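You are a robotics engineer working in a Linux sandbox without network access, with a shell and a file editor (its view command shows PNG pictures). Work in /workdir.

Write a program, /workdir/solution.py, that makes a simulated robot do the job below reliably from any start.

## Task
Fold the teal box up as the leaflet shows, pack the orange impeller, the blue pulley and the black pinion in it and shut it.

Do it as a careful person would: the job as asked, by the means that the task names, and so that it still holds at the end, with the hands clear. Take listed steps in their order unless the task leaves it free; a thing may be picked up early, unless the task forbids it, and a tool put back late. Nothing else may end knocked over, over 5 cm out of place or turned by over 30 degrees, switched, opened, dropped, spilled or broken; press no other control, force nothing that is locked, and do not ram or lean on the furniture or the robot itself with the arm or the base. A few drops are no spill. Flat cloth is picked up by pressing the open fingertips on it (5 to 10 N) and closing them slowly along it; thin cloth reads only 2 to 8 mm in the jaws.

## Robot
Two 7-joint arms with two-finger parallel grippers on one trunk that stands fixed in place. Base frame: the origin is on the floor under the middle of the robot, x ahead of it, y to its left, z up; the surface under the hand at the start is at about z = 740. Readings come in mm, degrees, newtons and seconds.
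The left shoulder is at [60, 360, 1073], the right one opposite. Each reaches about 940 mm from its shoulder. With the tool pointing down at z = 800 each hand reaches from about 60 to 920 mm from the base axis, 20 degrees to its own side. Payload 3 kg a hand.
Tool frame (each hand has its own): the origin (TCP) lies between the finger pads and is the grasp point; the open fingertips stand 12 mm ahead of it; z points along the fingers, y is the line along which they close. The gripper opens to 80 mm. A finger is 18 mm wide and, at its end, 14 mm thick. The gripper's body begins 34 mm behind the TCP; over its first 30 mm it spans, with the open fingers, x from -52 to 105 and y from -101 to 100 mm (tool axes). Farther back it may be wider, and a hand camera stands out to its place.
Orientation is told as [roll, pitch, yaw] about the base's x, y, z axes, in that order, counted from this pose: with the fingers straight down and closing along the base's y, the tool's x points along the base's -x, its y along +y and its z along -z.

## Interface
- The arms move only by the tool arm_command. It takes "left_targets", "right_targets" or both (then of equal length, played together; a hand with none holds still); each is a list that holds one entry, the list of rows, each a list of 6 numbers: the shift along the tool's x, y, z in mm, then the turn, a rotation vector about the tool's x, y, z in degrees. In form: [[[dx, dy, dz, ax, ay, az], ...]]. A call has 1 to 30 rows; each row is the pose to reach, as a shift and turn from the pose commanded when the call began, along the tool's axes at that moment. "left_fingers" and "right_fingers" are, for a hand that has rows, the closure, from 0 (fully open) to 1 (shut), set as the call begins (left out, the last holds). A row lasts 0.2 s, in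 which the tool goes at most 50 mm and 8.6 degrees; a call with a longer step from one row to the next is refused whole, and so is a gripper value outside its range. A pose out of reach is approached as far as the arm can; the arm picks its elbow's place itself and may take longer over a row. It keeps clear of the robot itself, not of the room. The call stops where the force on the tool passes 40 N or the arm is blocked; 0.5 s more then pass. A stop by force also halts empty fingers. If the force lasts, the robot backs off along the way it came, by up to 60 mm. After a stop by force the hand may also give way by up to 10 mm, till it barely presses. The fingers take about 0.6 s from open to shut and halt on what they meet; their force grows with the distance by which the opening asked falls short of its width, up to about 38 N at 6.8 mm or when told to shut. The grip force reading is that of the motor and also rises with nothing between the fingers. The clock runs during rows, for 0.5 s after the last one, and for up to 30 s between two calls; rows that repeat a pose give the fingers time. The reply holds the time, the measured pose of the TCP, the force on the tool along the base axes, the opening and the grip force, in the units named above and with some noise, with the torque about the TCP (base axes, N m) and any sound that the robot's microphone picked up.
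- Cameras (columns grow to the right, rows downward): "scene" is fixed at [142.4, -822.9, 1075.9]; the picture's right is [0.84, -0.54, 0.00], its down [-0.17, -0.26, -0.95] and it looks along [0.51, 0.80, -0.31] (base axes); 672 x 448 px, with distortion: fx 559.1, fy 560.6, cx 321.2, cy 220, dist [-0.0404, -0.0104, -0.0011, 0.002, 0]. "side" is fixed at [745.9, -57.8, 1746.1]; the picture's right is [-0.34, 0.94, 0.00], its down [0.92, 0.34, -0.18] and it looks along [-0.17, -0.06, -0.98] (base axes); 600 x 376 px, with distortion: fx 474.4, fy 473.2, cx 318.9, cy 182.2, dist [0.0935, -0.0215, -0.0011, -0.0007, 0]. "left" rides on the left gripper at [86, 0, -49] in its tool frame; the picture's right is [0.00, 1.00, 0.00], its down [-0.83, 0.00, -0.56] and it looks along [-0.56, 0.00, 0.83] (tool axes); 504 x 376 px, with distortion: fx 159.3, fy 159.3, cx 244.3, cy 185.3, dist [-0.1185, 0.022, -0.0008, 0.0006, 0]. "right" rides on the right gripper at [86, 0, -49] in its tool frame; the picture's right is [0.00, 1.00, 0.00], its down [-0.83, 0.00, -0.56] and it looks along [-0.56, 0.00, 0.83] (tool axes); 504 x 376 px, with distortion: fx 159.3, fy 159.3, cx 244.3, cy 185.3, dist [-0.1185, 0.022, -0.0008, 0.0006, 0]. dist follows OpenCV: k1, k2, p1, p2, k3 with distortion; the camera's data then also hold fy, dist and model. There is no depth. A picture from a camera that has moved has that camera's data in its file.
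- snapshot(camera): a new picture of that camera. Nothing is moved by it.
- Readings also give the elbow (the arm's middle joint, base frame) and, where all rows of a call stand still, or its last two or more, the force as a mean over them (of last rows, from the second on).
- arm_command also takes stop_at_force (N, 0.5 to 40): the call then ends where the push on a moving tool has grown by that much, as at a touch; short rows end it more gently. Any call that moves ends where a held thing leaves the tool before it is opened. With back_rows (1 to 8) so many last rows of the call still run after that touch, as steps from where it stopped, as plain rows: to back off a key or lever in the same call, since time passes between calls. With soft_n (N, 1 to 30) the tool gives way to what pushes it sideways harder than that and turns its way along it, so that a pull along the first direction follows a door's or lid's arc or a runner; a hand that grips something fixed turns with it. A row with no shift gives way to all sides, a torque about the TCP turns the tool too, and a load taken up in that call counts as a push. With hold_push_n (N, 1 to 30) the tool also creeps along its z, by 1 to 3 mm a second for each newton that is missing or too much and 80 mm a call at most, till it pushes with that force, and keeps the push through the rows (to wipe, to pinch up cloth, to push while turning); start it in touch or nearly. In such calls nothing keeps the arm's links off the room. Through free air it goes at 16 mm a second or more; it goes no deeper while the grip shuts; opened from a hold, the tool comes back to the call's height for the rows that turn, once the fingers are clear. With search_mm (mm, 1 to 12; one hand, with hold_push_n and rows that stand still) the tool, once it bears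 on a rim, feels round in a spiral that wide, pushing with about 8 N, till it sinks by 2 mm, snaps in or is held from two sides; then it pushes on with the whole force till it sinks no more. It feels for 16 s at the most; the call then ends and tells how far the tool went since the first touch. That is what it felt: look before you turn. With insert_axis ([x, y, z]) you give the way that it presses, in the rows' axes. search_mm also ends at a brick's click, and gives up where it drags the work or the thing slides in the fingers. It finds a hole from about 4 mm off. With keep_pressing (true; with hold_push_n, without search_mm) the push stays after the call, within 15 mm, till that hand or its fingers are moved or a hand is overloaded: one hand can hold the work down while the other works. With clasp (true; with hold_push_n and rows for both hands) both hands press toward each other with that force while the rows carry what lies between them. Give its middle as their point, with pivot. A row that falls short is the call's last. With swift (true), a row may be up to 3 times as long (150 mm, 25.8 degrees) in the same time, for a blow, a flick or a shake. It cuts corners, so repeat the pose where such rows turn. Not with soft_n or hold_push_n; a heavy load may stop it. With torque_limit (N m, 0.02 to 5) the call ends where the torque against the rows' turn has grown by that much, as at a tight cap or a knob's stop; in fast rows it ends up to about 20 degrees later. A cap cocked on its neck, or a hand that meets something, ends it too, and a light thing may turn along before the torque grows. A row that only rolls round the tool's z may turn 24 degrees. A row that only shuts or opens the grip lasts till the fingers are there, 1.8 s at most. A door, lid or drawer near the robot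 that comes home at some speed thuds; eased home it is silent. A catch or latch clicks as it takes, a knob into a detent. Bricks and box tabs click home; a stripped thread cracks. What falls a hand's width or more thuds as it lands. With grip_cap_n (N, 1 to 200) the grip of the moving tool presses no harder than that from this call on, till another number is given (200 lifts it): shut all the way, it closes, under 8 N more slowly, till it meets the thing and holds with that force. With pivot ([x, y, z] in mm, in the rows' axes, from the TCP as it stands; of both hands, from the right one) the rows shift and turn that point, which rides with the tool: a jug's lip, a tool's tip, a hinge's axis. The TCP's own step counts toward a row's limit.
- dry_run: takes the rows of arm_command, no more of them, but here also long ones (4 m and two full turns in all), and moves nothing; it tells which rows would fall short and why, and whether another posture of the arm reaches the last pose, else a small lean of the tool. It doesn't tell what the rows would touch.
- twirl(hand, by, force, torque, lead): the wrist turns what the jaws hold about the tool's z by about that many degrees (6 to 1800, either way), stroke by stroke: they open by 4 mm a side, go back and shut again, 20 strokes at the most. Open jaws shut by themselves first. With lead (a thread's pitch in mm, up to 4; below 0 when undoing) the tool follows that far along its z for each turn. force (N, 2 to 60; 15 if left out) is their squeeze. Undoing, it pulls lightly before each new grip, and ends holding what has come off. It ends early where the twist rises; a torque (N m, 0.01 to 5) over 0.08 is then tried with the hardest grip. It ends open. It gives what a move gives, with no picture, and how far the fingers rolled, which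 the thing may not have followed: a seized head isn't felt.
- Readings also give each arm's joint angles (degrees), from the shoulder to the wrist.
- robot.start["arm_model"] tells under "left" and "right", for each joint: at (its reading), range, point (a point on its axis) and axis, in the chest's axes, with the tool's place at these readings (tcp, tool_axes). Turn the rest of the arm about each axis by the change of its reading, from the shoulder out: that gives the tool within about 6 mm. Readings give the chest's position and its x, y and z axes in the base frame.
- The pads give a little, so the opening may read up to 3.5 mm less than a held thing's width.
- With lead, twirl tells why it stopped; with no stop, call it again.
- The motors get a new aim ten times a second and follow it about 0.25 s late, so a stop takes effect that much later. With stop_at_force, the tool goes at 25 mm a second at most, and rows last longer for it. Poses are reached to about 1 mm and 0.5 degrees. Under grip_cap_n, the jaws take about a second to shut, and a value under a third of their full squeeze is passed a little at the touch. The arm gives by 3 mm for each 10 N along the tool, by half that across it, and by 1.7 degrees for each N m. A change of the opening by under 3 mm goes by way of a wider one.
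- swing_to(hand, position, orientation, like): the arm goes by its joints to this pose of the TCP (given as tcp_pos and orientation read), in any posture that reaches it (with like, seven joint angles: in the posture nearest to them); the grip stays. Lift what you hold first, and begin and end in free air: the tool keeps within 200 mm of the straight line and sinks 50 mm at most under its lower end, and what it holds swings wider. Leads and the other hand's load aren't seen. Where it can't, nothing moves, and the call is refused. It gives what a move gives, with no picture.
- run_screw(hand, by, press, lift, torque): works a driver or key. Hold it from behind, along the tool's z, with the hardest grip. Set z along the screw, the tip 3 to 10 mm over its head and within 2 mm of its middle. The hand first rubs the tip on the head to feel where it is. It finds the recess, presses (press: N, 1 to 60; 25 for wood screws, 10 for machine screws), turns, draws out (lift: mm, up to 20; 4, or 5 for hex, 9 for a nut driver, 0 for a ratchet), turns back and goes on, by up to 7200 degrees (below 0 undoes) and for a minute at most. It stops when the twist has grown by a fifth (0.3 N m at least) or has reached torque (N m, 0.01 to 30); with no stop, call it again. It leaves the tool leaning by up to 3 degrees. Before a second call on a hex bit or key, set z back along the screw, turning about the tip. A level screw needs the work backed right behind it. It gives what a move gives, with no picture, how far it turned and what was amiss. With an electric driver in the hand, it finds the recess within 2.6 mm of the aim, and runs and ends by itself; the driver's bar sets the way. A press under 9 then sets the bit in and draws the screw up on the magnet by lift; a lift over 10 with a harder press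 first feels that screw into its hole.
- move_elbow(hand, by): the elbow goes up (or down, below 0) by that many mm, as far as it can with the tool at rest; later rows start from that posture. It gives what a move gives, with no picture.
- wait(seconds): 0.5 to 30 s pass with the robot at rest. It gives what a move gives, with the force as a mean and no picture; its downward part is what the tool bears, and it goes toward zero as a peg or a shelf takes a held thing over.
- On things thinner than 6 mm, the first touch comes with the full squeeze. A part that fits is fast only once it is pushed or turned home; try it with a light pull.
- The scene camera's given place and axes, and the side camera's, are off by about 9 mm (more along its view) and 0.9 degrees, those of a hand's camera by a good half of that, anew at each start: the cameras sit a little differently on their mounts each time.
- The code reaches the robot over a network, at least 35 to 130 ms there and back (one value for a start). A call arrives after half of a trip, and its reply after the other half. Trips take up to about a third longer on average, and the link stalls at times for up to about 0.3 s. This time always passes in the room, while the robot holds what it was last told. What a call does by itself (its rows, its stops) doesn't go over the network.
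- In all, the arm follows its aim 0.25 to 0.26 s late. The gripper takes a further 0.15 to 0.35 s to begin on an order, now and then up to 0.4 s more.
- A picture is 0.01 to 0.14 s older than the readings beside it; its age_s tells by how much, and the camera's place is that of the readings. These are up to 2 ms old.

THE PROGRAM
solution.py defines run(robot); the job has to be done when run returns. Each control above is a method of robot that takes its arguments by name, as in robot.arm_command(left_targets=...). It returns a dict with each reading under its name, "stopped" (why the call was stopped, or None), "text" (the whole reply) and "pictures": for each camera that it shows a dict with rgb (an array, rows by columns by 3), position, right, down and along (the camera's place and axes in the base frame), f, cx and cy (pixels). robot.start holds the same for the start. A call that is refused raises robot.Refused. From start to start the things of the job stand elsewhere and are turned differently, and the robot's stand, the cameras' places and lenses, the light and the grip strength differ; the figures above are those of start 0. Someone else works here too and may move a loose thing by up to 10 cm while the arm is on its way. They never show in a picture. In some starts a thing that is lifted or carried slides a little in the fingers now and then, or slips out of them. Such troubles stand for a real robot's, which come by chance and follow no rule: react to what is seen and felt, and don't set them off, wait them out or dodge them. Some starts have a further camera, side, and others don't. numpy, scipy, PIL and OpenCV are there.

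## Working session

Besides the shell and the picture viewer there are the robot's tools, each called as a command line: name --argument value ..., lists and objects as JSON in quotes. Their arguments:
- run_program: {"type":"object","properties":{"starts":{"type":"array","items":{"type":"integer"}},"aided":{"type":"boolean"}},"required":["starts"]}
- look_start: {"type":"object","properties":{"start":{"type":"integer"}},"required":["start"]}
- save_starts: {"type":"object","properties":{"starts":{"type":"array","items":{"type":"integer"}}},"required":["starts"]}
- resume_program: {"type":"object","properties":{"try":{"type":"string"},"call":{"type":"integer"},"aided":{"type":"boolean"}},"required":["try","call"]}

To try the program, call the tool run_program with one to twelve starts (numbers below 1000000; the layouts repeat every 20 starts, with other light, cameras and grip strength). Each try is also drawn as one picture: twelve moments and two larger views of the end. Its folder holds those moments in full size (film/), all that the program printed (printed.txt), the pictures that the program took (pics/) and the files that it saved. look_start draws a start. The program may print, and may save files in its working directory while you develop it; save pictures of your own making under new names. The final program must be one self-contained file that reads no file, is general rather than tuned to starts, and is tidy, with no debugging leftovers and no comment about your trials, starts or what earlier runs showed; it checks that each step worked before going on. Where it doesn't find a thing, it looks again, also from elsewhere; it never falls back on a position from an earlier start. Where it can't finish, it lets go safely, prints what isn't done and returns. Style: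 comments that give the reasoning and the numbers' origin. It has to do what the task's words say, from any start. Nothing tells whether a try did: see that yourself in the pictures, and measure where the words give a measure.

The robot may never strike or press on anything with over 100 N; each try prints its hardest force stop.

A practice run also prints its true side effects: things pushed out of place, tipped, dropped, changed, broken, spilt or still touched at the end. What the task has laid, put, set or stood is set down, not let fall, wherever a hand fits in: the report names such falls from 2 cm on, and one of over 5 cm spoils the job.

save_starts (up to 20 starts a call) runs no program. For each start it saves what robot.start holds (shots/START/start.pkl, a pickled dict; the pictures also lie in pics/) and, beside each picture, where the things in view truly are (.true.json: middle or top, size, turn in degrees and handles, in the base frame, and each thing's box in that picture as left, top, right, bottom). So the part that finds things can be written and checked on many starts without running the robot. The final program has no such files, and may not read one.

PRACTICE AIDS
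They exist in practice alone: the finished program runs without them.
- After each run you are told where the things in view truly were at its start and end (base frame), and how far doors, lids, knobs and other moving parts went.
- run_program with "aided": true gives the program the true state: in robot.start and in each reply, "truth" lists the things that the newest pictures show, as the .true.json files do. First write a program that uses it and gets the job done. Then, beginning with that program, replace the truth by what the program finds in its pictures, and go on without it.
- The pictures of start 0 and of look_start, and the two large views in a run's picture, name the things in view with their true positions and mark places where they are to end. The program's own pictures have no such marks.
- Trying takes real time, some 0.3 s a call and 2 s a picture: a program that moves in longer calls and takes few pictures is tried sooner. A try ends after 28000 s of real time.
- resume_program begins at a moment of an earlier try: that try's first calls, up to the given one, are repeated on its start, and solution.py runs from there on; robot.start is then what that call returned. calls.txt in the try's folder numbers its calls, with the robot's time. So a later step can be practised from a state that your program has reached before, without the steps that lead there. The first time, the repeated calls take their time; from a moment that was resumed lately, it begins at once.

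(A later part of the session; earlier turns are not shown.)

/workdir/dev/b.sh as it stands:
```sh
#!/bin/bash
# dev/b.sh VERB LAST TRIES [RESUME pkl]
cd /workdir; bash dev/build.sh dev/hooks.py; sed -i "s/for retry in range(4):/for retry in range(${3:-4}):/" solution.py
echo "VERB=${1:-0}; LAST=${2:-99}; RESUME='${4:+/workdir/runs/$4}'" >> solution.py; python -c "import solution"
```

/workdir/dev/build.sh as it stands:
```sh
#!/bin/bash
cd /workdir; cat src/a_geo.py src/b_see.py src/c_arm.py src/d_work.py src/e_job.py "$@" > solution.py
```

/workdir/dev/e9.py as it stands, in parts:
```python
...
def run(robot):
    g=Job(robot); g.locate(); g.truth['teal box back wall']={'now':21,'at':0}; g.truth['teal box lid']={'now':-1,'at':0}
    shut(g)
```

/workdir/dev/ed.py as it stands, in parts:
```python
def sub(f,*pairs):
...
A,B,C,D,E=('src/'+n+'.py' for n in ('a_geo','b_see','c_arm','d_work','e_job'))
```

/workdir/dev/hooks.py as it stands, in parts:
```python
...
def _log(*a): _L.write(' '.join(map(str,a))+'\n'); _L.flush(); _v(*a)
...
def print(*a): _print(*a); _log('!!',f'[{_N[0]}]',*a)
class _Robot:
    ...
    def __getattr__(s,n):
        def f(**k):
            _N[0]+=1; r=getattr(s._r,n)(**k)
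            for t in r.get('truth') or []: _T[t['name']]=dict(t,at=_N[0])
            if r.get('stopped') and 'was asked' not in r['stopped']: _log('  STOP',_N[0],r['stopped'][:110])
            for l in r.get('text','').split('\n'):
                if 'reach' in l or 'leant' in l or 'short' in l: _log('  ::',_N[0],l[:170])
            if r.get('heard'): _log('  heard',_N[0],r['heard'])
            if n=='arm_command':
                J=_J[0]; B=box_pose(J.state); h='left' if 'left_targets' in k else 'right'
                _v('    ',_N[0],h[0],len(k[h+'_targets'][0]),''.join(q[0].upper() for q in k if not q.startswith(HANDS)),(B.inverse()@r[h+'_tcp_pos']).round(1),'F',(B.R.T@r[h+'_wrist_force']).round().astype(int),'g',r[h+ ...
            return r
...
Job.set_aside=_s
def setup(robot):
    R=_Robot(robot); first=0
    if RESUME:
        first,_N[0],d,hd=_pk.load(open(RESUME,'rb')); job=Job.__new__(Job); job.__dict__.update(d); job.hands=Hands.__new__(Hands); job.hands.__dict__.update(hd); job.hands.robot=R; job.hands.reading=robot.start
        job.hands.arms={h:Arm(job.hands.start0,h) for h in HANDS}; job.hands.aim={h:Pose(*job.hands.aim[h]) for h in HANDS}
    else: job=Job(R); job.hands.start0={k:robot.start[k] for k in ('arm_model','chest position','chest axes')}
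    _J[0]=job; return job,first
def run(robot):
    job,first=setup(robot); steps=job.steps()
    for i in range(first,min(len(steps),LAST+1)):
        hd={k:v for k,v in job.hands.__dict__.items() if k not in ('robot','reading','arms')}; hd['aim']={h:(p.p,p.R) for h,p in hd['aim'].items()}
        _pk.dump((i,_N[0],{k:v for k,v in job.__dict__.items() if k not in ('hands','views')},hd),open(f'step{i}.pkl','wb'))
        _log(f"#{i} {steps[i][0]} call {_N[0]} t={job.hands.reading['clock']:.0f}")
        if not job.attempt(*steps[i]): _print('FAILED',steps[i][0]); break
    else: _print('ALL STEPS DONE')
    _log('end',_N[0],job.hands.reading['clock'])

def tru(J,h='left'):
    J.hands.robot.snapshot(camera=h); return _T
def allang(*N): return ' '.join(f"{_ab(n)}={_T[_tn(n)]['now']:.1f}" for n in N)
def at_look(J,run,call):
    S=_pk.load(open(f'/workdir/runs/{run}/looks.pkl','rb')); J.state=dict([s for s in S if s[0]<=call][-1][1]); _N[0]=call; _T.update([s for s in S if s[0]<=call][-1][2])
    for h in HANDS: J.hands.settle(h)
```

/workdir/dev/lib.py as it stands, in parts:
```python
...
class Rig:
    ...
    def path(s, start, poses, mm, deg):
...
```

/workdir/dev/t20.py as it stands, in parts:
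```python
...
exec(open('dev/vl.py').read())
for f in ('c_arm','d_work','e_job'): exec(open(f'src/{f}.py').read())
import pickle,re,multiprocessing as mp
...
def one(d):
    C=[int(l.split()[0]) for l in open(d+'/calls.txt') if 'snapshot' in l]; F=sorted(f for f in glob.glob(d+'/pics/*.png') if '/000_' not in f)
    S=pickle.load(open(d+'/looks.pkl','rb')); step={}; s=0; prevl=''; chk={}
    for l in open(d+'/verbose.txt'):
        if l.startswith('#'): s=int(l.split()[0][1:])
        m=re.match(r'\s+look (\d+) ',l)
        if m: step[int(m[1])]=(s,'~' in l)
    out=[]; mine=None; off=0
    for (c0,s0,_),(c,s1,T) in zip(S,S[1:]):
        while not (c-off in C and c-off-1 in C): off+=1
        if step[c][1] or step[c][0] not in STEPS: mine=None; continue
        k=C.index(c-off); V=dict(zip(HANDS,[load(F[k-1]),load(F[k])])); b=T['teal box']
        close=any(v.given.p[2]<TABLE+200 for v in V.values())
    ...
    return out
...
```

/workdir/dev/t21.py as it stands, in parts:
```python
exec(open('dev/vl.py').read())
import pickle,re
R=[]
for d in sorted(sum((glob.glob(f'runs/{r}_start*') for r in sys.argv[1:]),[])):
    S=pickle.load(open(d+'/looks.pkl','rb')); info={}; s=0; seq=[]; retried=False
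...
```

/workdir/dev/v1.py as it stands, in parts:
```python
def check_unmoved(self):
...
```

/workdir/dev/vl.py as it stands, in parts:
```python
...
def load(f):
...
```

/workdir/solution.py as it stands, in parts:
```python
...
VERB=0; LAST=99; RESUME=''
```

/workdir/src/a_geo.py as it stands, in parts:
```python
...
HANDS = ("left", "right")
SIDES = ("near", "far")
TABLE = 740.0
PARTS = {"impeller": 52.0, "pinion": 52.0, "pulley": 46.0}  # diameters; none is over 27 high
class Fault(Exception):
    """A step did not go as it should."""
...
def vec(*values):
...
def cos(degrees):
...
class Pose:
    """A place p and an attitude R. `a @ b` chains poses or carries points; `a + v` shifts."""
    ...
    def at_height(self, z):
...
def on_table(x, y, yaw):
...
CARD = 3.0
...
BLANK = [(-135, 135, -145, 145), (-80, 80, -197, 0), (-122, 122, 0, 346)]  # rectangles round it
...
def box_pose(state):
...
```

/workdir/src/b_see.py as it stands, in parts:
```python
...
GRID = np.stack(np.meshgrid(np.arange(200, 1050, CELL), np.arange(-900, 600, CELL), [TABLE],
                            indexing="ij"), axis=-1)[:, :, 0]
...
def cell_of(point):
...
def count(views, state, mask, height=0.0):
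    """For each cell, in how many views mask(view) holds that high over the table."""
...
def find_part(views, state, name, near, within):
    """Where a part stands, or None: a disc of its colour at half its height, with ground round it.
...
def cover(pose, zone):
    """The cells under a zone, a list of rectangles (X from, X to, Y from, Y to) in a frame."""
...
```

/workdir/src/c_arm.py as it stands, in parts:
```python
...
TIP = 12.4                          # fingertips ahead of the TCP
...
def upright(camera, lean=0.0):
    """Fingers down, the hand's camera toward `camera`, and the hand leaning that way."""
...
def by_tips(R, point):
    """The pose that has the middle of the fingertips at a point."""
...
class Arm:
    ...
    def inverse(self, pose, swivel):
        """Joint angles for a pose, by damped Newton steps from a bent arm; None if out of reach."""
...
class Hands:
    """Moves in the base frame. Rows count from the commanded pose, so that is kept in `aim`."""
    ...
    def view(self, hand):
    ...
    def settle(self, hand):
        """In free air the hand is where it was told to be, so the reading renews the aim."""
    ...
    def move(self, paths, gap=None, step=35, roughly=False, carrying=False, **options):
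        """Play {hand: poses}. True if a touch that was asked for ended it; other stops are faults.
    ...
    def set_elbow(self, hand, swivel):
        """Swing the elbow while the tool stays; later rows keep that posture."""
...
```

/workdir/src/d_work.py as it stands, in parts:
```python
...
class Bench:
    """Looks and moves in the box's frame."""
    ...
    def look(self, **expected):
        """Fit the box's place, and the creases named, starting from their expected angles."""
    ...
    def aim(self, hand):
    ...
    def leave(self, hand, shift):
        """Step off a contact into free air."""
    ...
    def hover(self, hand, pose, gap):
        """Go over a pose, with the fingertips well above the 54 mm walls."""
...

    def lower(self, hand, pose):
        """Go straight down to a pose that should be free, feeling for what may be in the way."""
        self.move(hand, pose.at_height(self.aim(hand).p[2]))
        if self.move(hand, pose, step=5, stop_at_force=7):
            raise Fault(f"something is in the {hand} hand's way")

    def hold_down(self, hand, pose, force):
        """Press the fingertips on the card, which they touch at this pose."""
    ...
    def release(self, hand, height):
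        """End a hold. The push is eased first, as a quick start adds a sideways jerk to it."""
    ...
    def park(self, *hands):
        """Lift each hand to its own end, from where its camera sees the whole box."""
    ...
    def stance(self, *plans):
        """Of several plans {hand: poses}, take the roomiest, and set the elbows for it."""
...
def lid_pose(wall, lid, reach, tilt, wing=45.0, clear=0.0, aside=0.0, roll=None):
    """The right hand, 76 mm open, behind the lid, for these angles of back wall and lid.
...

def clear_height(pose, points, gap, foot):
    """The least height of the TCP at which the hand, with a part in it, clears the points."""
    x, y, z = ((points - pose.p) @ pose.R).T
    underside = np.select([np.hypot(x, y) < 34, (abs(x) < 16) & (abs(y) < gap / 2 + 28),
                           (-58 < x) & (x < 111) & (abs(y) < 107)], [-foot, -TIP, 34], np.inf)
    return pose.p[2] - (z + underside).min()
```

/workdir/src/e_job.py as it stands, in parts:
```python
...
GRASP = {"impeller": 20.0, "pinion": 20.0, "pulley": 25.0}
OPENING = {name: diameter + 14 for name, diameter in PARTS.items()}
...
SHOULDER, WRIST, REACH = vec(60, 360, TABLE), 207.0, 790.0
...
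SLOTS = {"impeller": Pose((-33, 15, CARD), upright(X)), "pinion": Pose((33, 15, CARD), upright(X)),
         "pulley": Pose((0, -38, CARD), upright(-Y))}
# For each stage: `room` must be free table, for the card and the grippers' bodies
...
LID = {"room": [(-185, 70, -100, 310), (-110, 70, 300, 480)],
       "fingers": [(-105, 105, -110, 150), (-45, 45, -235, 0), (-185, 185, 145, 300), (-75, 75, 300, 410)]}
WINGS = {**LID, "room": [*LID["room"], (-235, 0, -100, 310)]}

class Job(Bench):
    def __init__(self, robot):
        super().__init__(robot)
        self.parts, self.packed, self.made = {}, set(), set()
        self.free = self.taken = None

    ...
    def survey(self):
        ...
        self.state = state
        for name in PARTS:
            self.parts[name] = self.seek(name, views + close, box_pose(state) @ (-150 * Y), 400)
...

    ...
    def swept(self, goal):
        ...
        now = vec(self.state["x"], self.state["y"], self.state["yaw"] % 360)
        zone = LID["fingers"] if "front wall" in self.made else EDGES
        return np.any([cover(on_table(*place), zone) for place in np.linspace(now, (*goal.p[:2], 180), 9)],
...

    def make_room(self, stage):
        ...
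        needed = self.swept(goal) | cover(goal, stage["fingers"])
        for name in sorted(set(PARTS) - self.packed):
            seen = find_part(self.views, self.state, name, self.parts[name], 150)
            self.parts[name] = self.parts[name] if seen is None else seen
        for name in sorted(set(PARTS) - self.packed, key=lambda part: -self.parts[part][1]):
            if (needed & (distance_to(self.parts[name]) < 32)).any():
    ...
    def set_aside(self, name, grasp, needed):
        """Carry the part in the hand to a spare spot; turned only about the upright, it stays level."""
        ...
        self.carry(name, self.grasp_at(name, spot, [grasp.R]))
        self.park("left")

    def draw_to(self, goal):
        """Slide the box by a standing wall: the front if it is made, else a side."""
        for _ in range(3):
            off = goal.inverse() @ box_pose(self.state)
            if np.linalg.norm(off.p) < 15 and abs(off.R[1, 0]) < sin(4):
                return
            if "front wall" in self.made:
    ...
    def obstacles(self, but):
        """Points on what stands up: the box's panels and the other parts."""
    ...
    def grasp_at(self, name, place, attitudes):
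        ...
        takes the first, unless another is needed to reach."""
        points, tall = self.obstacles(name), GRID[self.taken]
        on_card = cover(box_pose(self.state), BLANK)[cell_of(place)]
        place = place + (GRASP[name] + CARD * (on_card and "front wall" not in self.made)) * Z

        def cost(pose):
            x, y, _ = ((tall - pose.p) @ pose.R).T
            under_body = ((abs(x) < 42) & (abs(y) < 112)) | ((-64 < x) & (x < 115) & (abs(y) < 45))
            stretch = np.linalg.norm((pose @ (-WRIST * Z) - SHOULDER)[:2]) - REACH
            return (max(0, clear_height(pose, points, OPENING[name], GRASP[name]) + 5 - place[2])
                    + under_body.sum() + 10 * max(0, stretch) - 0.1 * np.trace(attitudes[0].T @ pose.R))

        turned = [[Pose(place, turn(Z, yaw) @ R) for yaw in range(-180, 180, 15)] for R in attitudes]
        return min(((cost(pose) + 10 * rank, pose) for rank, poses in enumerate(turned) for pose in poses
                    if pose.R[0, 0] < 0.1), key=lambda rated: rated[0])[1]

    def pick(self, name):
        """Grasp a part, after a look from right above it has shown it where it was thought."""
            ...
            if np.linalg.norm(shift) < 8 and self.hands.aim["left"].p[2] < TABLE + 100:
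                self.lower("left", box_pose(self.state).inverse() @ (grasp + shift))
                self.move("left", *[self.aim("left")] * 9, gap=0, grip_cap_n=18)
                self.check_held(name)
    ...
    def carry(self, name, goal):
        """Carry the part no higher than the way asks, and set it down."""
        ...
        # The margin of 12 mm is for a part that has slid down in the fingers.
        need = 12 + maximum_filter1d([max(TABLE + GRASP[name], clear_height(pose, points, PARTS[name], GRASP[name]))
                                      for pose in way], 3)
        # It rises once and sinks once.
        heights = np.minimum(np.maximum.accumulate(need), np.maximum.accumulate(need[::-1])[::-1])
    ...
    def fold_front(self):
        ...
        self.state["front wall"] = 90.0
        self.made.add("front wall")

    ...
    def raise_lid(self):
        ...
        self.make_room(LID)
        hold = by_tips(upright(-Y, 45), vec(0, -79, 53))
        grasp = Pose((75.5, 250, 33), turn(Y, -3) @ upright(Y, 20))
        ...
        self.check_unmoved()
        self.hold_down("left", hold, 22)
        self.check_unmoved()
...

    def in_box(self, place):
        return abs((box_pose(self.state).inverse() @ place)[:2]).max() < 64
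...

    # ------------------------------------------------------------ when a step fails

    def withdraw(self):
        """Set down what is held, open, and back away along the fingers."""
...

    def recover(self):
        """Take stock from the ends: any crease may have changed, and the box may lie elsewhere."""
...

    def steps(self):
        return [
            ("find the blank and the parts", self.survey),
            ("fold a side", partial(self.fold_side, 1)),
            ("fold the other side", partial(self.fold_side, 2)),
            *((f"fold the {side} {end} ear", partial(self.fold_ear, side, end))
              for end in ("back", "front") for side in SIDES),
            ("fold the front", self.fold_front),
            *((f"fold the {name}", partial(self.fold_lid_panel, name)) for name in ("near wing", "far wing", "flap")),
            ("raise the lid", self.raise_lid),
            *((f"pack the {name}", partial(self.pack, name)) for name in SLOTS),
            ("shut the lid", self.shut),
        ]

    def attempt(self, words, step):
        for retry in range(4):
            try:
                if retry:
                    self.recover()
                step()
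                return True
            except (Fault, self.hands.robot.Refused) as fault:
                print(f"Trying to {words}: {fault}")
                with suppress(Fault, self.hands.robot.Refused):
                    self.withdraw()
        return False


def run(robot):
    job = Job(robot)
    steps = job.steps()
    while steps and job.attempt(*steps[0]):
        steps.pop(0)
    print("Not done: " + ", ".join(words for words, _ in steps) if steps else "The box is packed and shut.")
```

```bash
cd /workdir; cat dev/ed.py; python - <<'E'
exec(open('dev/ed.py').read())
sub(D,('''    def lower(self, hand, pose):
        """Go straight down to a pose that should be free, feeling for what may be in the way."""
        self.move(hand, pose.at_height(self.aim(hand).p[2]))
        if self.move(hand, pose, step=5, stop_at_force=7):
            raise Fault(f"something is in the {hand} hand's way")
''','''    def descend(self, hand, pose):
        """Go straight down to a pose, feeling for what may be in the way. True if it got there."""
        self.move(hand, pose.at_height(self.aim(hand).p[2]))
        self.move(hand, pose, step=5, stop_at_force=7)
        return self.aim(hand).p[2] < pose.p[2] + 4

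    def lower(self, hand, pose):
        if not self.descend(hand, pose):
            raise Fault(f"something is in the {hand} hand's way")
'''),
('''def clear_height(pose, points, gap, foot):
    """The least height of the TCP at which the hand, with a part in it, clears the points."""
    x, y, z = ((points - pose.p) @ pose.R).T
    underside = np.select([np.hypot(x, y) < 34, (abs(x) < 16) & (abs(y) < gap / 2 + 28),
                           (-58 < x) & (x < 111) & (abs(y) < 107)], [-foot, -TIP, 34], np.inf)
    return pose.p[2] - (z + underside).min()
''','''def intrusion(pose, points, gap, foot):
    """How far each point reaches up into a part in the hand, its fingers or its body (with 7 mm
    to spare all round). The part's foot is `foot` ahead of the TCP."""
    x, y, z = ((points - pose.p) @ pose.R).T
    return np.select([np.hypot(x, y) < 34, (abs(x) < 16) & (abs(y) < gap / 2 + 28),
                      (-58 < x) & (x < 111) & (abs(y) < 107)], [foot, TIP, -34], -np.inf) - z
'''))
s=open(E).read()
def rep(a,b,new):
    global s
    i=s.index(a); j=s.index(b,i); s=s[:i]+new+s[j:]
def r1(a,b):
    global s
    assert s.count(a)==1,a; s=s.replace(a,b)
r1("self.parts, self.packed, self.made = {}, set(), set()","self.parts, self.tray_made = {}, False")
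s=s.replace('"front wall" in self.made','self.tray_made').replace('self.made.add("front wall")','self.tray_made = True')
r1("for name in sorted(set(PARTS) - self.packed):","for name in PARTS:")
r1("sorted(set(PARTS) - self.packed, key=","sorted(PARTS, key=")
rep('        points, tall = self.obstacles(name), GRID[self.taken]','        turned = [[','''        points, tall = self.obstacles(name), GRID[self.taken]
        points = points[np.linalg.norm((points - place)[:, :2], axis=1) > 34]
        on_card = cover(box_pose(self.state), FLOOR if self.tray_made else BLANK)[cell_of(place)]
        place = place + (GRASP[name] + CARD * on_card) * Z

        def cost(pose):
            x, y, _ = ((tall - pose.p) @ pose.R).T
            under_body = ((abs(x) < 42) & (abs(y) < 112)) | ((-64 < x) & (x < 115) & (abs(y) < 45))
            stretch = np.linalg.norm((pose @ (-WRIST * Z) - SHOULDER)[:2]) - REACH
            # In the 4-norm a few points deep in a finger outweigh many that graze the body.
            clash = np.linalg.norm(np.maximum(intrusion(pose, points, OPENING[name], TIP) + 5, 0), 4)
            return clash + under_body.sum() + 10 * max(0, stretch) - 0.1 * np.trace(attitudes[0].T @ pose.R)

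''')
r1('''                self.lower("left", box_pose(self.state).inverse() @ (grasp + shift))
''','''                if not self.descend("left", box_pose(self.state).inverse() @ (grasp + shift)):
                    # A part that fell may have landed on something, which the fingertips have met.
                    self.leave("left", (GRASP[name] - TIP) * Z)
''')
r1('''        need = 12 + maximum_filter1d([max(TABLE + GRASP[name], clear_height(pose, points, PARTS[name], GRASP[name]))
                                      for pose in way], 3)
''','''        need = [pose.p[2] + intrusion(pose, points, PARTS[name], GRASP[name]).max() for pose in way]
        need = 12 + maximum_filter1d(np.maximum(need, TABLE + GRASP[name]), 3)
''')
r1("hold = by_tips(upright(-Y, 45), vec(0, -79, 53))","hold = by_tips(upright(-Y, 45), ON_FRONT)")
r1('self.hold_down("left", hold, 22)','self.hold_down("left", hold, 16)')
r1('''WINGS = {**LID''','''FLOOR = [(-80, 80, -80, 85)]
ON_FRONT = vec(0, -79, 60)  # leaning fingertips whose lower edge rests on the front wall's top
WINGS = {**LID''')
rep("    def in_box(self, place):","    # ------------------------------------------------------------ when a step fails",'''    def astray(self, names):
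        """Which of these parts a look into the box doesn't show within 11 mm of their slots.
        Farther off, one could block the next part, a wing or the flap."""
        self.move("left", *[Pose((-60, 0, 130), upright(X))] * 2)
        views, missing = [self.hands.view("left")], []
        for name in names:
            slot = (box_pose(self.state) @ SLOTS[name]).p
            place = find_part(views, self.state, name, slot, 130)
            self.parts[name] = self.parts[name] if place is None else place
            if place is None or np.linalg.norm(place - slot) > 11:
                missing.append(name)
        return missing

    def pack(self, *names):
        """See that these parts are in their slots: a part that falls may knock the others away."""
        self.park(*HANDS)
        self.look()
        self.hands.set_elbow("left", 15)
        for name in reversed(self.astray(names)):
            grasp = self.pick(name)
            if grasp.R[2, 2] > -cos(4):
                # A leaning hand doesn't fit into the box, so a far part is fetched nearer first.
                self.set_aside(name, grasp, cover(box_pose(self.state), LID["fingers"]))
                self.pick(name)
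            self.carry(name, box_pose(self.state) @ SLOTS[name] + GRASP[name] * Z)
        for name in self.astray(names):
            raise Fault(f"the {name} isn't in its place in the box")

    def guide_wings_in(self):
        """With the tray held, one finger swings the lid over and the other steers the far wing."""
        hold, wall, lid = by_tips(upright(-Y, 50), ON_FRONT), self.state["back wall"], self.state["lid"]
        first = lid_pose(wall, lid, 147, 35, aside=10)
        self.stance({"left": [hold], "right": [first, lid_pose(90, 24, 128, 35), lid_pose(90, 58, 128, 18, 92),
                                               on_lid(79, 95)]})
        self.hover("left", hold, gap=80)
        self.check_unmoved()
        self.hold_down("left", hold, 24)
        self.check_unmoved()
        self.move("right", (first + 45 * Y).at_height(self.aim("right").p[2]), first + 45 * Y, first + 4 * Y, gap=76)
        # The wings reach the side walls at 40 degrees; the lid waits before that.
        wait = max(24, lid + 5)
        self.move("right", *(lid_pose(angle, lid, 147, 35, aside=10) for angle in np.linspace(wall, 90, 8)),
                  *(lid_pose(90, max(lid, share * wait), reach, 35, aside=10)
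                    for share, reach in ((0.4, 140), (0.75, 132), (1, 128))), step=25)
        # The outer finger folds the far wing in along its arc, and holds it so till it is inside.
        self.move("right", *(lid_pose(90, wait, 128, 35, wing, clear)
                             for wing, clear in ((45, 0), (55, 4), (65, 6), (75, 6), (85, 6), (92, 6), (92, 6))), step=4)
        self.move("right", *(lid_pose(90, angle, 128, 47 - angle / 2, 92, np.interp(angle - wait, (0, 11), (6, 1)))
                             for angle in (*np.arange(wait + 6, 53, 5.5), 58, 58)), step=6)
        self.move("right", lid_pose(90, 58, 128, 18, 92, aside=12), on_lid(60, 115), step=10)
        self.state.update({"back wall": 90.0, "lid": 60.0, "far wing": 90.0})
        self.release("left", 3)

    def tuck_flap(self):
        """With the flap's edge just over the front wall, the left hand pushes it in behind that."""
        def tuck(y, z):
            return by_tips(upright(-Y, 45), vec(0, y, z))

        self.move("left", tuck(-110, 68), gap=0)
        self.move("right", on_lid(66, 105), on_lid(71, 95), on_lid(71, 95), gap=76, step=10)
        self.look(lid=71)
        self.move("left", *[tuck(-78, 68)] * 3, step=5)
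        self.move("right", on_lid(76, 95), on_lid(79, 95), on_lid(79, 95), step=10)
        self.move("left", tuck(-130, 72))

    def shut(self):
        self.park(*HANDS)
        self.look(back_wall=self.state["back wall"], lid=self.state["lid"])
        # On a second try the wings may be inside already, or the flap too.
        if self.state["back wall"] + self.state["lid"] < 135:
            self.guide_wings_in()
        if self.state["back wall"] + self.state["lid"] < 168:
            self.tuck_flap()
        self.move("right", on_lid(85, 100), on_lid(91, 105), on_lid(91, 105), gap=76, step=5)
        self.state.update({"back wall": 90.0, "lid": 90.0, "flap": 90.0, "near wing": 90.0, "far wing": 90.0})
        self.leave("right", 60 * Z)
        self.park(*HANDS)
        # From the side, the lid's far edge shows against the table. The last push slides the box,
        # and a shift looks much like a lid ajar, so the place is fitted first.
        self.move("left", *[Pose((-20, -30, 150), upright(X))] * 2, gap=80)
        self.look()
        self.look(back_wall=90, lid=90)
        if self.state["back wall"] + self.state["lid"] < 176:
            raise Fault("the lid doesn't stay shut")

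''')
rep("    def recover(self):","def run(robot):",'''    def steps(self):
        """Each step's words, the creases that a failed try may leave bent, and how it is done."""
        sides, lid, parts = ("near side", "far side"), ("back wall", "lid"), list(SLOTS)
        return [
            ("find the blank and the parts", (), self.survey),
            ("fold a side", sides, partial(self.fold_side, 1)),
            ("fold the other side", sides, partial(self.fold_side, 2)),
            *((f"fold the {side} {end} ear", (f"{side} side", f"{side} {end} ear"), partial(self.fold_ear, side, end))
              for end in ("back", "front") for side in SIDES),
            ("fold the front", ("front wall", "wall top", "inner wall"), self.fold_front),
            *((f"fold the {name}", (name,), partial(self.fold_lid_panel, name))
              for name in ("near wing", "far wing", "flap")),
            ("raise the lid", lid, self.raise_lid),
            *((f"pack the {name}", (), partial(self.pack, *parts[:i + 1])) for i, name in enumerate(parts)),
            ("shut the lid", lid, self.shut),
        ]

    def attempt(self, words, creases, step):
        for retry in range(6):
            try:
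                if retry and creases:
                    self.park(*HANDS)
                    self.look(**{name: self.state[name] for name in creases})
                step()
                return True
            except (Fault, self.hands.robot.Refused) as fault:
                print(f"Trying to {words}: {fault}")
                with suppress(Fault, self.hands.robot.Refused):
                    self.withdraw()
        return False


''')
r1("for words, _ in steps","for words, *_ in steps")
open(E,'w').write(s)
sub(D,('''def intrusion(''','''def on_lid(angle, reach):
    """The right hand pressing the lid down to this angle, with its outer finger beside the box."""
    return lid_pose(90, angle, reach, 15, 92, aside=20, roll=0)


def intrusion('''))
E
grep -n "on_lid\|self.made\|packed" src/*.py | cut -c1-150
```

```text
def sub(f,*pairs):
    s=open(f).read()
    for a,b in pairs:
        assert s.count(a)==1,(f,a,s.count(a))
        s=s.replace(a,b)
    open(f,'w').write(s)
def between(f,a,b):
    s=open(f).read(); return s[s.index(a):s.index(b,s.index(a))]
A,B,C,D,E=('src/'+n+'.py' for n in ('a_geo','b_see','c_arm','d_work','e_job'))
src/d_work.py:194:def on_lid(angle, reach):
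src/e_job.py:402:        on_lid = by_tips(upright(-Y, 10), vec(0, 175, CARD))
src/e_job.py:406:            "far wing": (35, Crease(name, 92, "left", on_lid, 266 * Y, upright(Y), upright(Y, 10))),
src/e_job.py:407:            "flap": (70, Crease(name, 152, "left", on_lid, 0 * Y, upright(X), upright(Y, 10))),
src/e_job.py:473:                                               on_lid(79, 95)]})
src/e_job.py:489:        self.move("right", lid_pose(90, 58, 128, 18, 92, aside=12), on_lid(60, 115), step=10)
src/e_job.py:499:        self.move("right", on_lid(66, 105), on_lid(71, 95), on_lid(71, 95), gap=76, step=10)
src/e_job.py:502:        self.move("right", on_lid(76, 95), on_lid(79, 95), on_lid(79, 95), step=10)
src/e_job.py:513:        self.move("right", on_lid(85, 100), on_lid(91, 105), on_lid(91, 105), gap=76, step=5)
src/e_job.py:575:    print("Not done: " + ", ".join(words for words, *_ in steps) if steps else "The box is packed and shut.")
```

```bash
cd /workdir; python - <<'E'
exec(open('dev/ed.py').read())
sub(E,("        on_lid = by_tips(upright(-Y, 10)","        hold = by_tips(upright(-Y, 10)"),('92, "left", on_lid,','92, "left", hold,'),('152, "left", on_lid,','152, "left", hold,'),("name, slot, 130)","name, slot, 60)"))
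sub('dev/hooks.py',("'touch' if r['stopped'] else '',","'touch' if r['stopped'] else '',(lambda f:f'other {f:.0f}' if f>5 else '')(np.linalg.norm(r[HANDS[h=='left']+'_wrist_force'])),"),
("def setup(robot):",'''# test of the recovery: let the part go on the way, DROPS times per part
DROPS=0; _D={}; _mv=Hands.move; _ca=Job.carry; _cur=[None]
def _c(s,n,g):
    _cur[0]=n if np.linalg.norm((box_pose(s.state).inverse()@g.p)[:2])<60 else None; _ca(s,n,g)
Job.carry=_c
def _m(s,paths,**k):
    n=_cur[0]
    if k.get('carrying') and k.get('step')==20 and n and _D.get(n,0)<DROPS:
        P=paths['left']; B=box_pose(_J[0].state).inverse(); d=[abs((B@p.p)[:2]).max() for p in P]
        rng=np.random.default_rng(int(s.reading['clock']*1000)); I=[i for i in range(1,len(P)) if d[i]<135]
        if d[0]>80 or rng.random()<0.3:
            _D[n]=_D.get(n,0)+1; i=int(rng.choice(I)) if I else 1
            _mv(s,{'left':P[:i]},**k); s.robot.arm_command(left_targets=[[[*(s.aim['left'].inverse()@p.p),0,0,0] for p in (P+P[-1:]*4)[i:i+4]]],left_fingers=1-(PARTS[n]+8)/80)
            s.reading=s.robot.wait(seconds=1.0); s.settle('left'); _mv(s,{'left':[s.aim['left']]*5},gap=0); T=tru(_J[0]); t=[v for q,v in T.items() if n in q][0]
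            _log('!! DROP',n,'at',(B@P[i].p).round(),'->',(B@vec(*t['centre'])).round(),{q:v for q,v in t.items() if q in('tilt','up','size')},'seen',t['at']==_N[0]); return False
    return _mv(s,paths,**k)
Hands.move=_m
def setup(robot):'''),("print('ALL STEPS DONE')","print('ALL STEPS DONE')"))
s=open('dev/b.sh').read().replace('range(4):/for retry in range(${3:-4})','range(6):/for retry in range(${3:-6})').replace('echo "VERB=','echo "DROPS=${DROPS:-0}; VERB=')
open('dev/b.sh','w').write(s)
E
cat dev/b.sh; bash dev/b.sh; python - <<'E'
import pickle
S=pickle.load(open('/workdir/runs/067_start133/looks.pkl','rb')); print(S[-1][2]['blue pulley'])
E
cat > dev/t22.py <<'E'
# offline: all three parts from the last pack view, and the two-stage lid check
exec(open('dev/vl.py').read())
for f in ('c_arm','d_work','e_job'): exec(open(f'src/{f}.py').read())
import pickle
for d in sorted(sum((glob.glob(f'runs/{r}_start*') for r in sys.argv[1:]),[])):
    if not os.path.exists(d+'/step15.pkl'): continue
    C=[int(l.split()[0]) for l in open(d+'/calls.txt') if 'snapshot' in l]; F=sorted(f for f in glob.glob(d+'/pics/*.png') if '/000_' not in f)
    i,N,D,hd=pickle.load(open(d+'/step15.pkl','rb')); st=D['state']; S=pickle.load(open(d+'/looks.pkl','rb'))
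    off=S[-1][0]-C[-1]; v=load(F[C.index(N-off)]); B=box_pose(st).inverse(); T=[s for s in S if s[0]>N][0][2]; o=''
    for n in SLOTS:
        p=find_part([v],st,n,(box_pose(st)@SLOTS[n]).p,60); t=[q for k,q in T.items() if n in k][0]
        o+=f" {n[:3]} {None if p is None else (B@p-SLOTS[n].p)[:2].round()} t{(B@vec(*t['centre'])-SLOTS[n].p)[:2].round()}"
    k=[j for j,s in enumerate(S) if s[0]>N and s[1]['lid']>77][0]; c=S[k][0]; j=C.index(c-off); V=dict(zip(HANDS,[load(F[j-1]),load(F[j])]))
    J=Bench.__new__(Bench); J.state={**S[k-1][1],**dict.fromkeys(("back wall","lid","flap","near wing","far wing"),90.)}; J.hands=type('H',(),{'view':lambda s,h:V[h]})()
    J.look(); J.look(back_wall=90,lid=90); TT=S[k][2]
    print(d[5:].replace('_start',' '),o.replace('. ',' ').replace('.]',']').replace('  ',' '),'| %.0f+%.0f true %.0f+%.0f'%(J.state['back wall'],J.state['lid'],TT['teal box back wall']['now'],TT['teal box lid']['now']))
E
sed -i '1a import os' dev/t22.py; python dev/t22.py 066 067
```

```text
#!/bin/bash
# dev/b.sh VERB LAST TRIES [RESUME pkl]
cd /workdir; bash dev/build.sh dev/hooks.py; sed -i "s/for retry in range(6):/for retry in range(${3:-6}):/" solution.py
echo "DROPS=${DROPS:-0}; VERB=${1:-0}; LAST=${2:-99}; RESUME='${4:+/workdir/runs/$4}'" >> solution.py; python -c "import solution"
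{'name': 'blue pulley', 'centre': [608.0, 59.0, 753.0], 'size': [46.0, 46.0, 27.0], 'yaw': -154.0, 'tilt': 0, 'foot_top_z': [740.0, 767.0], 'at': 544}
066 103  imp [-3 -2] t[-3 -1] pin [2 1] t[ 2 -0] pul [-1 -5] t[ 1 -1] | 88+94 true 90+92
066 105  imp [-2 1] t[-3 1] pin [4 2] t[3 0] pul [-2 -5] t[-1 -3] | 89+94 true 90+92
066 107  imp [-3 -1] t[-4 -0] pin [ 5 -0] t[ 4 -1] pul [-2 -8] t[-1 -5] | 89+91 true 91+91
066 111  imp [-2 0] t[-2 1] pin [4 1] t[5 0] pul [-2 -5] t[-1 -3] | 89+92 true 90+92
066 112  imp [-3 -1] t[-4 -0] pin [3 0] t[ 3 -1] pul [-4 -6] t[-2 -3] | 86+94 true 91+92
066 116  imp [-0 -1] t[-1 -0] pin [2 1] t[ 2 -0] pul [-1 -6] t[ 0 -4] | 86+96 true 91+92
066 117  imp [-1 1] t[-2 1] pin [4 3] t[3 1] pul [-0 -6] t[ 1 -4] | 89+91 true 90+92
066 118  imp [-5 -1] t[-5 -1] pin [2 1] t[2 0] pul [-2 -5] t[-0 -2] | 90+93 true 91+92
066 119  imp [-3 2] t[-3 2] pin [ 5 -0] t[ 4 -1] pul [ 1 -7] t[ 2 -4] | 88+92 true 90+92
066 126  imp [-1 -1] t[-1 -2] pin [4 3] t[3 2] pul [ 7 -5] t[ 9 -3] | 89+93 true 91+91
067 108  imp [ 1 -1] t[-1 -0] pin [ 3 -0] t[ 1 -1] pul [-1 -7] t[-1 -3] | 89+90 true 90+92
067 120  imp [-6 -1] t[-6 -0] pin [3 1] t[2 1] pul [ 2 -7] t[ 4 -5] | 91+97 true 90+92
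067 121  imp [-1 0] t[-2 1] pin [2 0] t[ 2 -1] pul [-1 -3] t[ 1 -1] | 90+90 true 91+92
067 122  imp [-1 -0] t[-1 0] pin [5 1] t[ 5 -0] pul [-1 -5] t[ 1 -2] | 84+91 true 90+92
067 124  imp [-3 -1] t[-4 -1] pin [ 4 -1] t[ 3 -1] pul [-1 -6] t[ 2 -3] | 90+91 true 91+92
067 129  imp [-3 0] t[-2 1] pin [2 1] t[3 0] pul [-1 -5] t[ 2 -3] | 91+90 true 90+92
067 130  imp [-3 -0] t[-5 -0] pin [3 0] t[ 2 -0] pul [ 0 -4] t[ 1 -1] | 90+92 true 91+92
067 134  imp [-4 -1] t[-5 -1] pin [0 2] t[0 1] pul [-3 -7] t[-1 -3] | 89+92 true 90+92
067 135  imp [-2 0] t[-4 -0] pin [ 3 -2] t[ 2 -3] pul [-1 -4] t[ 0 -2] | 89+91 true 91+92
067 138  imp [-2 -1] t[-3 -0] pin [4 3] t[3 2] pul [ 5 -6] t[ 6 -3] | 85+97 true 90+92
067 139  imp [-2 -0] t[-3 0] pin [3 1] t[ 2 -0] pul [ 0 -5] t[ 2 -2] | 90+82 true 90+91
```

```bash
cd /workdir; python - <<'E'
exec(open('dev/vl.py').read())
import pickle
for d in ('067_start120','067_start130','066_start126'):
    S=pickle.load(open(f'runs/{d}/looks.pkl','rb')); N=pickle.load(open(f'runs/{d}/step12.pkl','rb'))[1] if 0 else 0
    last=None
    for c,st,T in S:
        b=T['teal box']; B=on_table(*b['centre'][:2],b['yaw']).inverse(); o=[(n[:8],(B@vec(*T[n]['centre']))[:2].round().tolist()) for n in T if any(p in n for p in PARTS) and abs((B@vec(*T[n]['centre']))[:2]).max()<70]
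        if o!=last and o and st['back wall']>10 and st['lid']<20: print(d,c,o)
        last=o
E
python - <<'E'
exec(open('/workdir/dev/ed.py').read())
import os; os.chdir('/workdir')
sub(E,('''        self.park(*HANDS)
        # From the side, the lid's far edge shows against the table. The last push slides the box,
        # and a shift looks much like a lid ajar, so the place is fitted first.
        self.move("left", *[Pose((-20, -30, 150), upright(X))] * 2, gap=80)
        self.look()
        self.look(back_wall=90, lid=90)
''','''        self.park("left")
        # Seen flat from behind, a lid that is 3 mm ajar stands out against the table. The last push
        # slides the box, and that looks much the same, so the place is fitted first.
        self.move("right", *[Pose((0, 100, 130), upright(Y, 30))] * 2)
        self.look()
        self.look(back_wall=90, lid=90)
        self.park("right")
'''),("Pose((0, -38, CARD)","Pose((0, -35, CARD)"),("within 11 mm","within 13 mm"),("slot) > 11","slot) > 13"))
E
```

```text
067_start120 457 [('orange i', [-39.0, 15.0])]
067_start120 499 [('orange i', [-39.0, 15.0]), ('black pi', [35.0, 15.0])]
067_start120 515 [('orange i', [-39.0, 15.0]), ('blue pul', [4.0, -43.0]), ('black pi', [35.0, 15.0])]
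067_start120 528 [('orange i', [-39.0, 15.0]), ('blue pul', [3.0, -42.0]), ('black pi', [35.0, 15.0])]
067_start130 499 [('orange i', [-38.0, 14.0])]
067_start130 515 [('orange i', [-37.0, 14.0]), ('black pi', [36.0, 14.0])]
067_start130 531 [('orange i', [-37.0, 14.0]), ('blue pul', [2.0, -40.0]), ('black pi', [36.0, 14.0])]
066_start126 460 [('orange i', [-34.0, 13.0])]
066_start126 476 [('orange i', [-34.0, 13.0]), ('black pi', [36.0, 16.0])]
066_start126 492 [('orange i', [-34.0, 13.0]), ('blue pul', [8.0, -42.0]), ('black pi', [36.0, 16.0])]
```

```bash
cd /workdir; DROPS=2 bash dev/b.sh; cp solution.py dev/sol_068.py; tail -1 solution.py
```

```text
DROPS=2; VERB=0; LAST=99; RESUME=''
```

run_program --starts '[140,141,142,143,144,145,146,147,148,149,150,151]' --aided true

```text
start 140: the program ran to its end; ended at 1117 s after 700 calls; force stops 1, the hardest at 40 N; side effects: order pulley was dropped, not set down; blue pulley was let fall 7 cm into its place; black pinion was let fall 4 cm into its place; picture: runs/068_start140/film.png
truly, at the start (base frame, mm): teal box middle [643.0, -149.0, 741.0], turned 155.0 degrees; orange impeller middle [558.0, 134.0, 752.0], turned -69.0 degrees; teal box inside top [643.0, -150.0, 743.0], turned 155.0 degrees; blue pulley middle [665.0, 211.0, 753.0], turned 180.0 degrees; black pinion middle [635.0, 109.0, 753.0], turned -95.0 degrees; teal box back wall middle [596.0, -251.0, 741.0], turned to -0.0 degrees (shut 90.0, open 0.0); teal box lid middle [551.0, -348.0, 741.0], turned to 0.0 degrees (shut 90.0, open 0.0); teal box right back ear middle [499.0, -205.0, 741.0], turned to 0.0 degrees (shut 90.0, open 0.0); teal box right lid wing middle [462.0, -310.0, 741.0], turned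 to 0.0 degrees (shut 90.0, open 0.0); teal box left back ear middle [693.0, -295.0, 741.0], turned to 0.0 degrees (shut 90.0, open 0.0); teal box left lid wing middle [638.0, -392.0, 741.0], turned to 0.0 degrees (shut 90.0, open 0.0); teal box right side middle [546.0, -104.0, 741.0], turned to -0.0 degrees (shut 90.0, open 0.0); teal box left side middle [740.0, -194.0, 741.0], turned to -0.0 degrees (shut 90.0, open 0.0); teal box lid flap middle [508.0, -441.0, 741.0], turned to 0.0 degrees (shut 90.0, open 0.0); teal box right front ear middle [593.0, -2.0, 741.0], turned to -0.0 degrees (shut 90.0, open 0.0); teal box front wall middle [690.0, -47.0, 741.0], turned to -0.0 degrees (shut 90.0, open 0.0)
truly, at the end (base frame, mm): teal box middle [561.0, -57.0, 741.0], turned 179.0 degrees; orange impeller middle [583.0, -74.0, 755.0], turned 90.0 degrees; teal box inside top [561.0, -58.0, 743.0], turned 179.0 degrees; blue pulley middle [595.0, 57.0, 753.0], turned 124.0 degrees; black pinion middle [522.0, -77.0, 756.0], turned -150.0 degrees; teal box lid flap middle [554.0, -349.0, 813.0], turned to 81.1 degrees (shut 90.0, open 0.0); teal box wall top middle [563.0, 27.0, 793.0], turned to 81.7 degrees (shut 90.0, open 0.0); teal box left front ear middle [616.0, 26.0, 768.0], turned to 89.6 degrees (shut 90.0, open 0.0); teal box front wall middle [563.0, 30.0, 767.0], turned to 89.5 degrees (shut 90.0, open 0.0); teal box inner wall middle [563.0, 23.0, 768.0], turned to 97.4 degrees (shut 90.0, open 0.0); teal box right lid wing middle [480.0, -269.0, 793.0], turned to 92.9 degrees (shut 90.0, open 0.0); teal box lid middle [556.0, -272.0, 773.0], turned to -1.7 degrees (shut 90.0, open 0.0); teal box right front ear middle [512.0, 28.0, 766.0], turned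 to 89.6 degrees (shut 90.0, open 0.0); teal box left lid wing middle [647.0, -274.0, 788.0], turned to 45.0 degrees (shut 90.0, open 0.0); teal box left side middle [643.0, -59.0, 767.0], turned to 88.8 degrees (shut 90.0, open 0.0); teal box right side middle [480.0, -55.0, 767.0], turned to 91.1 degrees (shut 90.0, open 0.0)
truly, parts that move: teal box back wall turns from 90 (shut) to 0 (open) degrees: -0 at the start, -1.5 to 15.8 on the way, 14.9 at the end; teal box lid turns from 90 (shut) to 0 (open) degrees: 0 at the start, -2.3 to 4.3 on the way, -1.7 at the end; teal box right back ear turns from 90 (shut) to 0 (open) degrees: 0 at the start, -32.6 to 172 on the way, 91.2 at the end; teal box right lid wing turns from 90 (shut) to 0 (open) degrees: 0 at the start, -0.3 to 172 on the way, 92.9 at the end; teal box left back ear turns from 90 (shut) to 0 (open) degrees: 0 at the start, -24.5 to 172 on the way, 92 at the end; teal box left lid wing turns from 90 (shut) to 0 (open) degrees: 0 at the start, 0 to 88.9 on the way, 45 at the end; teal box right side turns from 90 (shut) to 0 (open) degrees: -0 at the start, -0 to 148.5 on the way, 91.1 at the end; teal box left side turns from 90 (shut) to 0 (open) degrees: -0 at the start, -0 to 145.7 on the way, 88.8 at the end
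Trying to fold the near wing: stopped in row 3 (right hand): the force on the tool passed its limit at 40 N (the readings are from after the stop); the commanded pose is now the measured one
Trying to pack the impeller: the impeller isn't in the hand
Trying to pack the impeller: the impeller isn't in the hand
Trying to pack the pinion: the pinion isn't in the hand
Trying to pack the pinion: the pinion isn't in the hand
Trying to pack the pulley: the pulley isn't in the hand
Trying to pack the pulley: the pulley doesn't stay in its place
Trying to pack the pulley: the pulley doesn't stay in its place
Trying to pack the pulley: the pulley doesn't stay in its place
Trying to pack the pulley: the pulley doesn't stay in its place
Trying to pack the pulley: the pulley doesn't stay in its place
FAILED pack the pulley

start 141: the program ran to its end; ended at 868 s after 548 calls; force stops 0; side effects: none; picture: runs/068_start141/film.png
truly, at the start (base frame, mm): teal box middle [450.0, -61.0, 742.0], turned -168.0 degrees; orange impeller middle [746.0, 129.0, 752.0], turned 30.0 degrees; teal box inside top [451.0, -63.0, 743.0], turned -168.0 degrees; blue pulley middle [499.0, 186.0, 753.0], turned 100.0 degrees; black pinion middle [607.0, 115.0, 753.0], turned -79.0 degrees; box leaflet middle [788.0, -185.0, 873.0], turned -85.0 degrees; teal box left back ear middle [579.0, -147.0, 742.0], turned to -0.0 degrees (shut 90.0, open 0.0); teal box left lid wing middle [593.0, -257.0, 741.0], turned to 0.0 degrees (shut 90.0, open 0.0); teal box left side middle [555.0, -38.0, 742.0], turned to -0.0 degrees (shut 90.0, open 0.0); teal box back wall middle [474.0, -171.0, 742.0], turned to -0.1 degrees (shut 90.0, open 0.0); teal box lid middle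 [498.0, -275.0, 741.0], turned to 0.1 degrees (shut 90.0, open 0.0); teal box left front ear middle [530.0, 72.0, 742.0], turned to 0.0 degrees (shut 90.0, open 0.0); teal box lid flap middle [520.0, -375.0, 741.0], turned to -0.0 degrees (shut 90.0, open 0.0); teal box right back ear middle [370.0, -193.0, 742.0], turned to -0.0 degrees (shut 90.0, open 0.0); teal box right lid wing middle [404.0, -299.0, 741.0], turned to 0.0 degrees (shut 90.0, open 0.0); teal box front wall middle [426.0, 49.0, 742.0], turned to 0.0 degrees (shut 90.0, open 0.0)
truly, at the end (base frame, mm): teal box middle [490.0, -56.0, 741.0], turned -177.0 degrees; orange impeller middle [580.0, 60.0, 768.0], turned -51.0 degrees; teal box inside top [490.0, -58.0, 743.0], turned -177.0 degrees; blue pulley middle [502.0, 228.0, 753.0], turned 99.0 degrees; black pinion middle [634.0, 140.0, 753.0], turned -79.0 degrees; teal box left front ear middle [539.0, 29.0, 768.0], turned to 89.6 degrees (shut 90.0, open 0.0); teal box lid flap middle [504.0, -348.0, 817.0], turned to 80.8 degrees (shut 90.0, open 0.0); teal box wall top middle [487.0, 27.0, 793.0], turned to 81.3 degrees (shut 90.0, open 0.0); teal box front wall middle [486.0, 30.0, 767.0], turned to 89.5 degrees (shut 90.0, open 0.0); teal box inner wall middle [487.0, 23.0, 768.0], turned to 97.8 degrees (shut 90.0, open 0.0); teal box left side middle [572.0, -53.0, 767.0], turned to 88.8 degrees (shut 90.0, open 0.0); teal box right lid wing middle [424.0, -273.0, 796.0], turned to 92.2 degrees (shut 90.0, open 0.0); teal box lid middle [500.0, -271.0, 776.0], turned to -1.2 degrees (shut 90.0, open 0.0); teal box left lid wing middle [591.0, -267.0, 790.0], turned to 44.3 degrees (shut 90.0, open 0.0); teal box right front ear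 middle [434.0, 25.0, 768.0], turned to 89.6 degrees (shut 90.0, open 0.0); teal box left back ear middle [548.0, -136.0, 768.0], turned to 92.8 degrees (shut 90.0, open 0.0)
truly, parts that move: teal box left back ear turns from 90 (shut) to 0 (open) degrees: -0 at the start, -26.7 to 172 on the way, 92.8 at the end; teal box left lid wing turns from 90 (shut) to 0 (open) degrees: 0 at the start, 0 to 88.1 on the way, 44.3 at the end; teal box left side turns from 90 (shut) to 0 (open) degrees: -0 at the start, -0 to 146.6 on the way, 88.8 at the end; teal box back wall turns from 90 (shut) to 0 (open) degrees: -0.1 at the start, -0.6 to 15.7 on the way, 15.7 at the end; teal box lid turns from 90 (shut) to 0 (open) degrees: 0.1 at the start, -1.2 to 5.7 on the way, -1.2 at the end; teal box left front ear turns from 90 (shut) to 0 (open) degrees: 0 at the start, -26.8 to 151.8 on the way, 89.6 at the end; teal box lid flap turns from 90 (shut) to 0 (open) degrees: -0 at the start, -0 to 153.3 on the way, 80.8 at the end; teal box right back ear turns from 90 (shut) to 0 (open) degrees: -0 at the start, -40.6 to 172 on the way, 93.2 at the end
Trying to pack the impeller: the impeller isn't in the hand
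Trying to pack the impeller: the impeller isn't in the hand
Trying to pack the impeller: the impeller isn't in the hand
Trying to pack the impeller: the impeller isn't in the hand
Trying to pack the impeller: the impeller isn't in the hand
Trying to pack the impeller: the impeller isn't in the hand
FAILED pack the impeller

start 142: the program ran to its end; ended at 1166 s after 708 calls; force stops 1, the hardest at 40 N; side effects: none; picture: runs/068_start142/film.png
truly, at the start (base frame, mm): teal box middle [580.0, -120.0, 742.0], turned 170.0 degrees; orange impeller middle [476.0, 163.0, 752.0], turned 87.0 degrees; teal box inside top [580.0, -122.0, 743.0], turned 170.0 degrees; blue pulley middle [633.0, 244.0, 753.0], turned -96.0 degrees; black pinion middle [599.0, 138.0, 753.0], turned -170.0 degrees; teal box back wall middle [561.0, -231.0, 742.0], turned to -0.1 degrees (shut 90.0, open 0.0); teal box left back ear middle [667.0, -248.0, 742.0], turned to -0.0 degrees (shut 90.0, open 0.0); teal box lid middle [543.0, -336.0, 741.0], turned to 0.1 degrees (shut 90.0, open 0.0); teal box left lid wing middle [638.0, -356.0, 741.0], turned to 0.0 degrees (shut 90.0, open 0.0); box leaflet middle [835.0, -209.0, 873.0], turned -92.0 degrees; teal box left side middle [686.0, -138.0, 742.0], turned to -0.0 degrees (shut 90.0, open 0.0); teal box right back ear middle [456.0, -212.0, 742.0], turned to -0.0 degrees (shut 90.0, open 0.0); teal box right lid wing middle [447.0, -323.0, 741.0], turned to 0.0 degrees (shut 90.0, open 0.0); teal box lid flap middle [526.0, -437.0, 741.0], turned to -0.0 degrees (shut 90.0, open 0.0); teal box right side middle [474.0, -102.0, 742.0], turned to -0.0 degrees (shut 90.0, open 0.0); teal box inner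 wall middle [609.0, 47.0, 742.0], turned to 0.0 degrees (shut 90.0, open 0.0)
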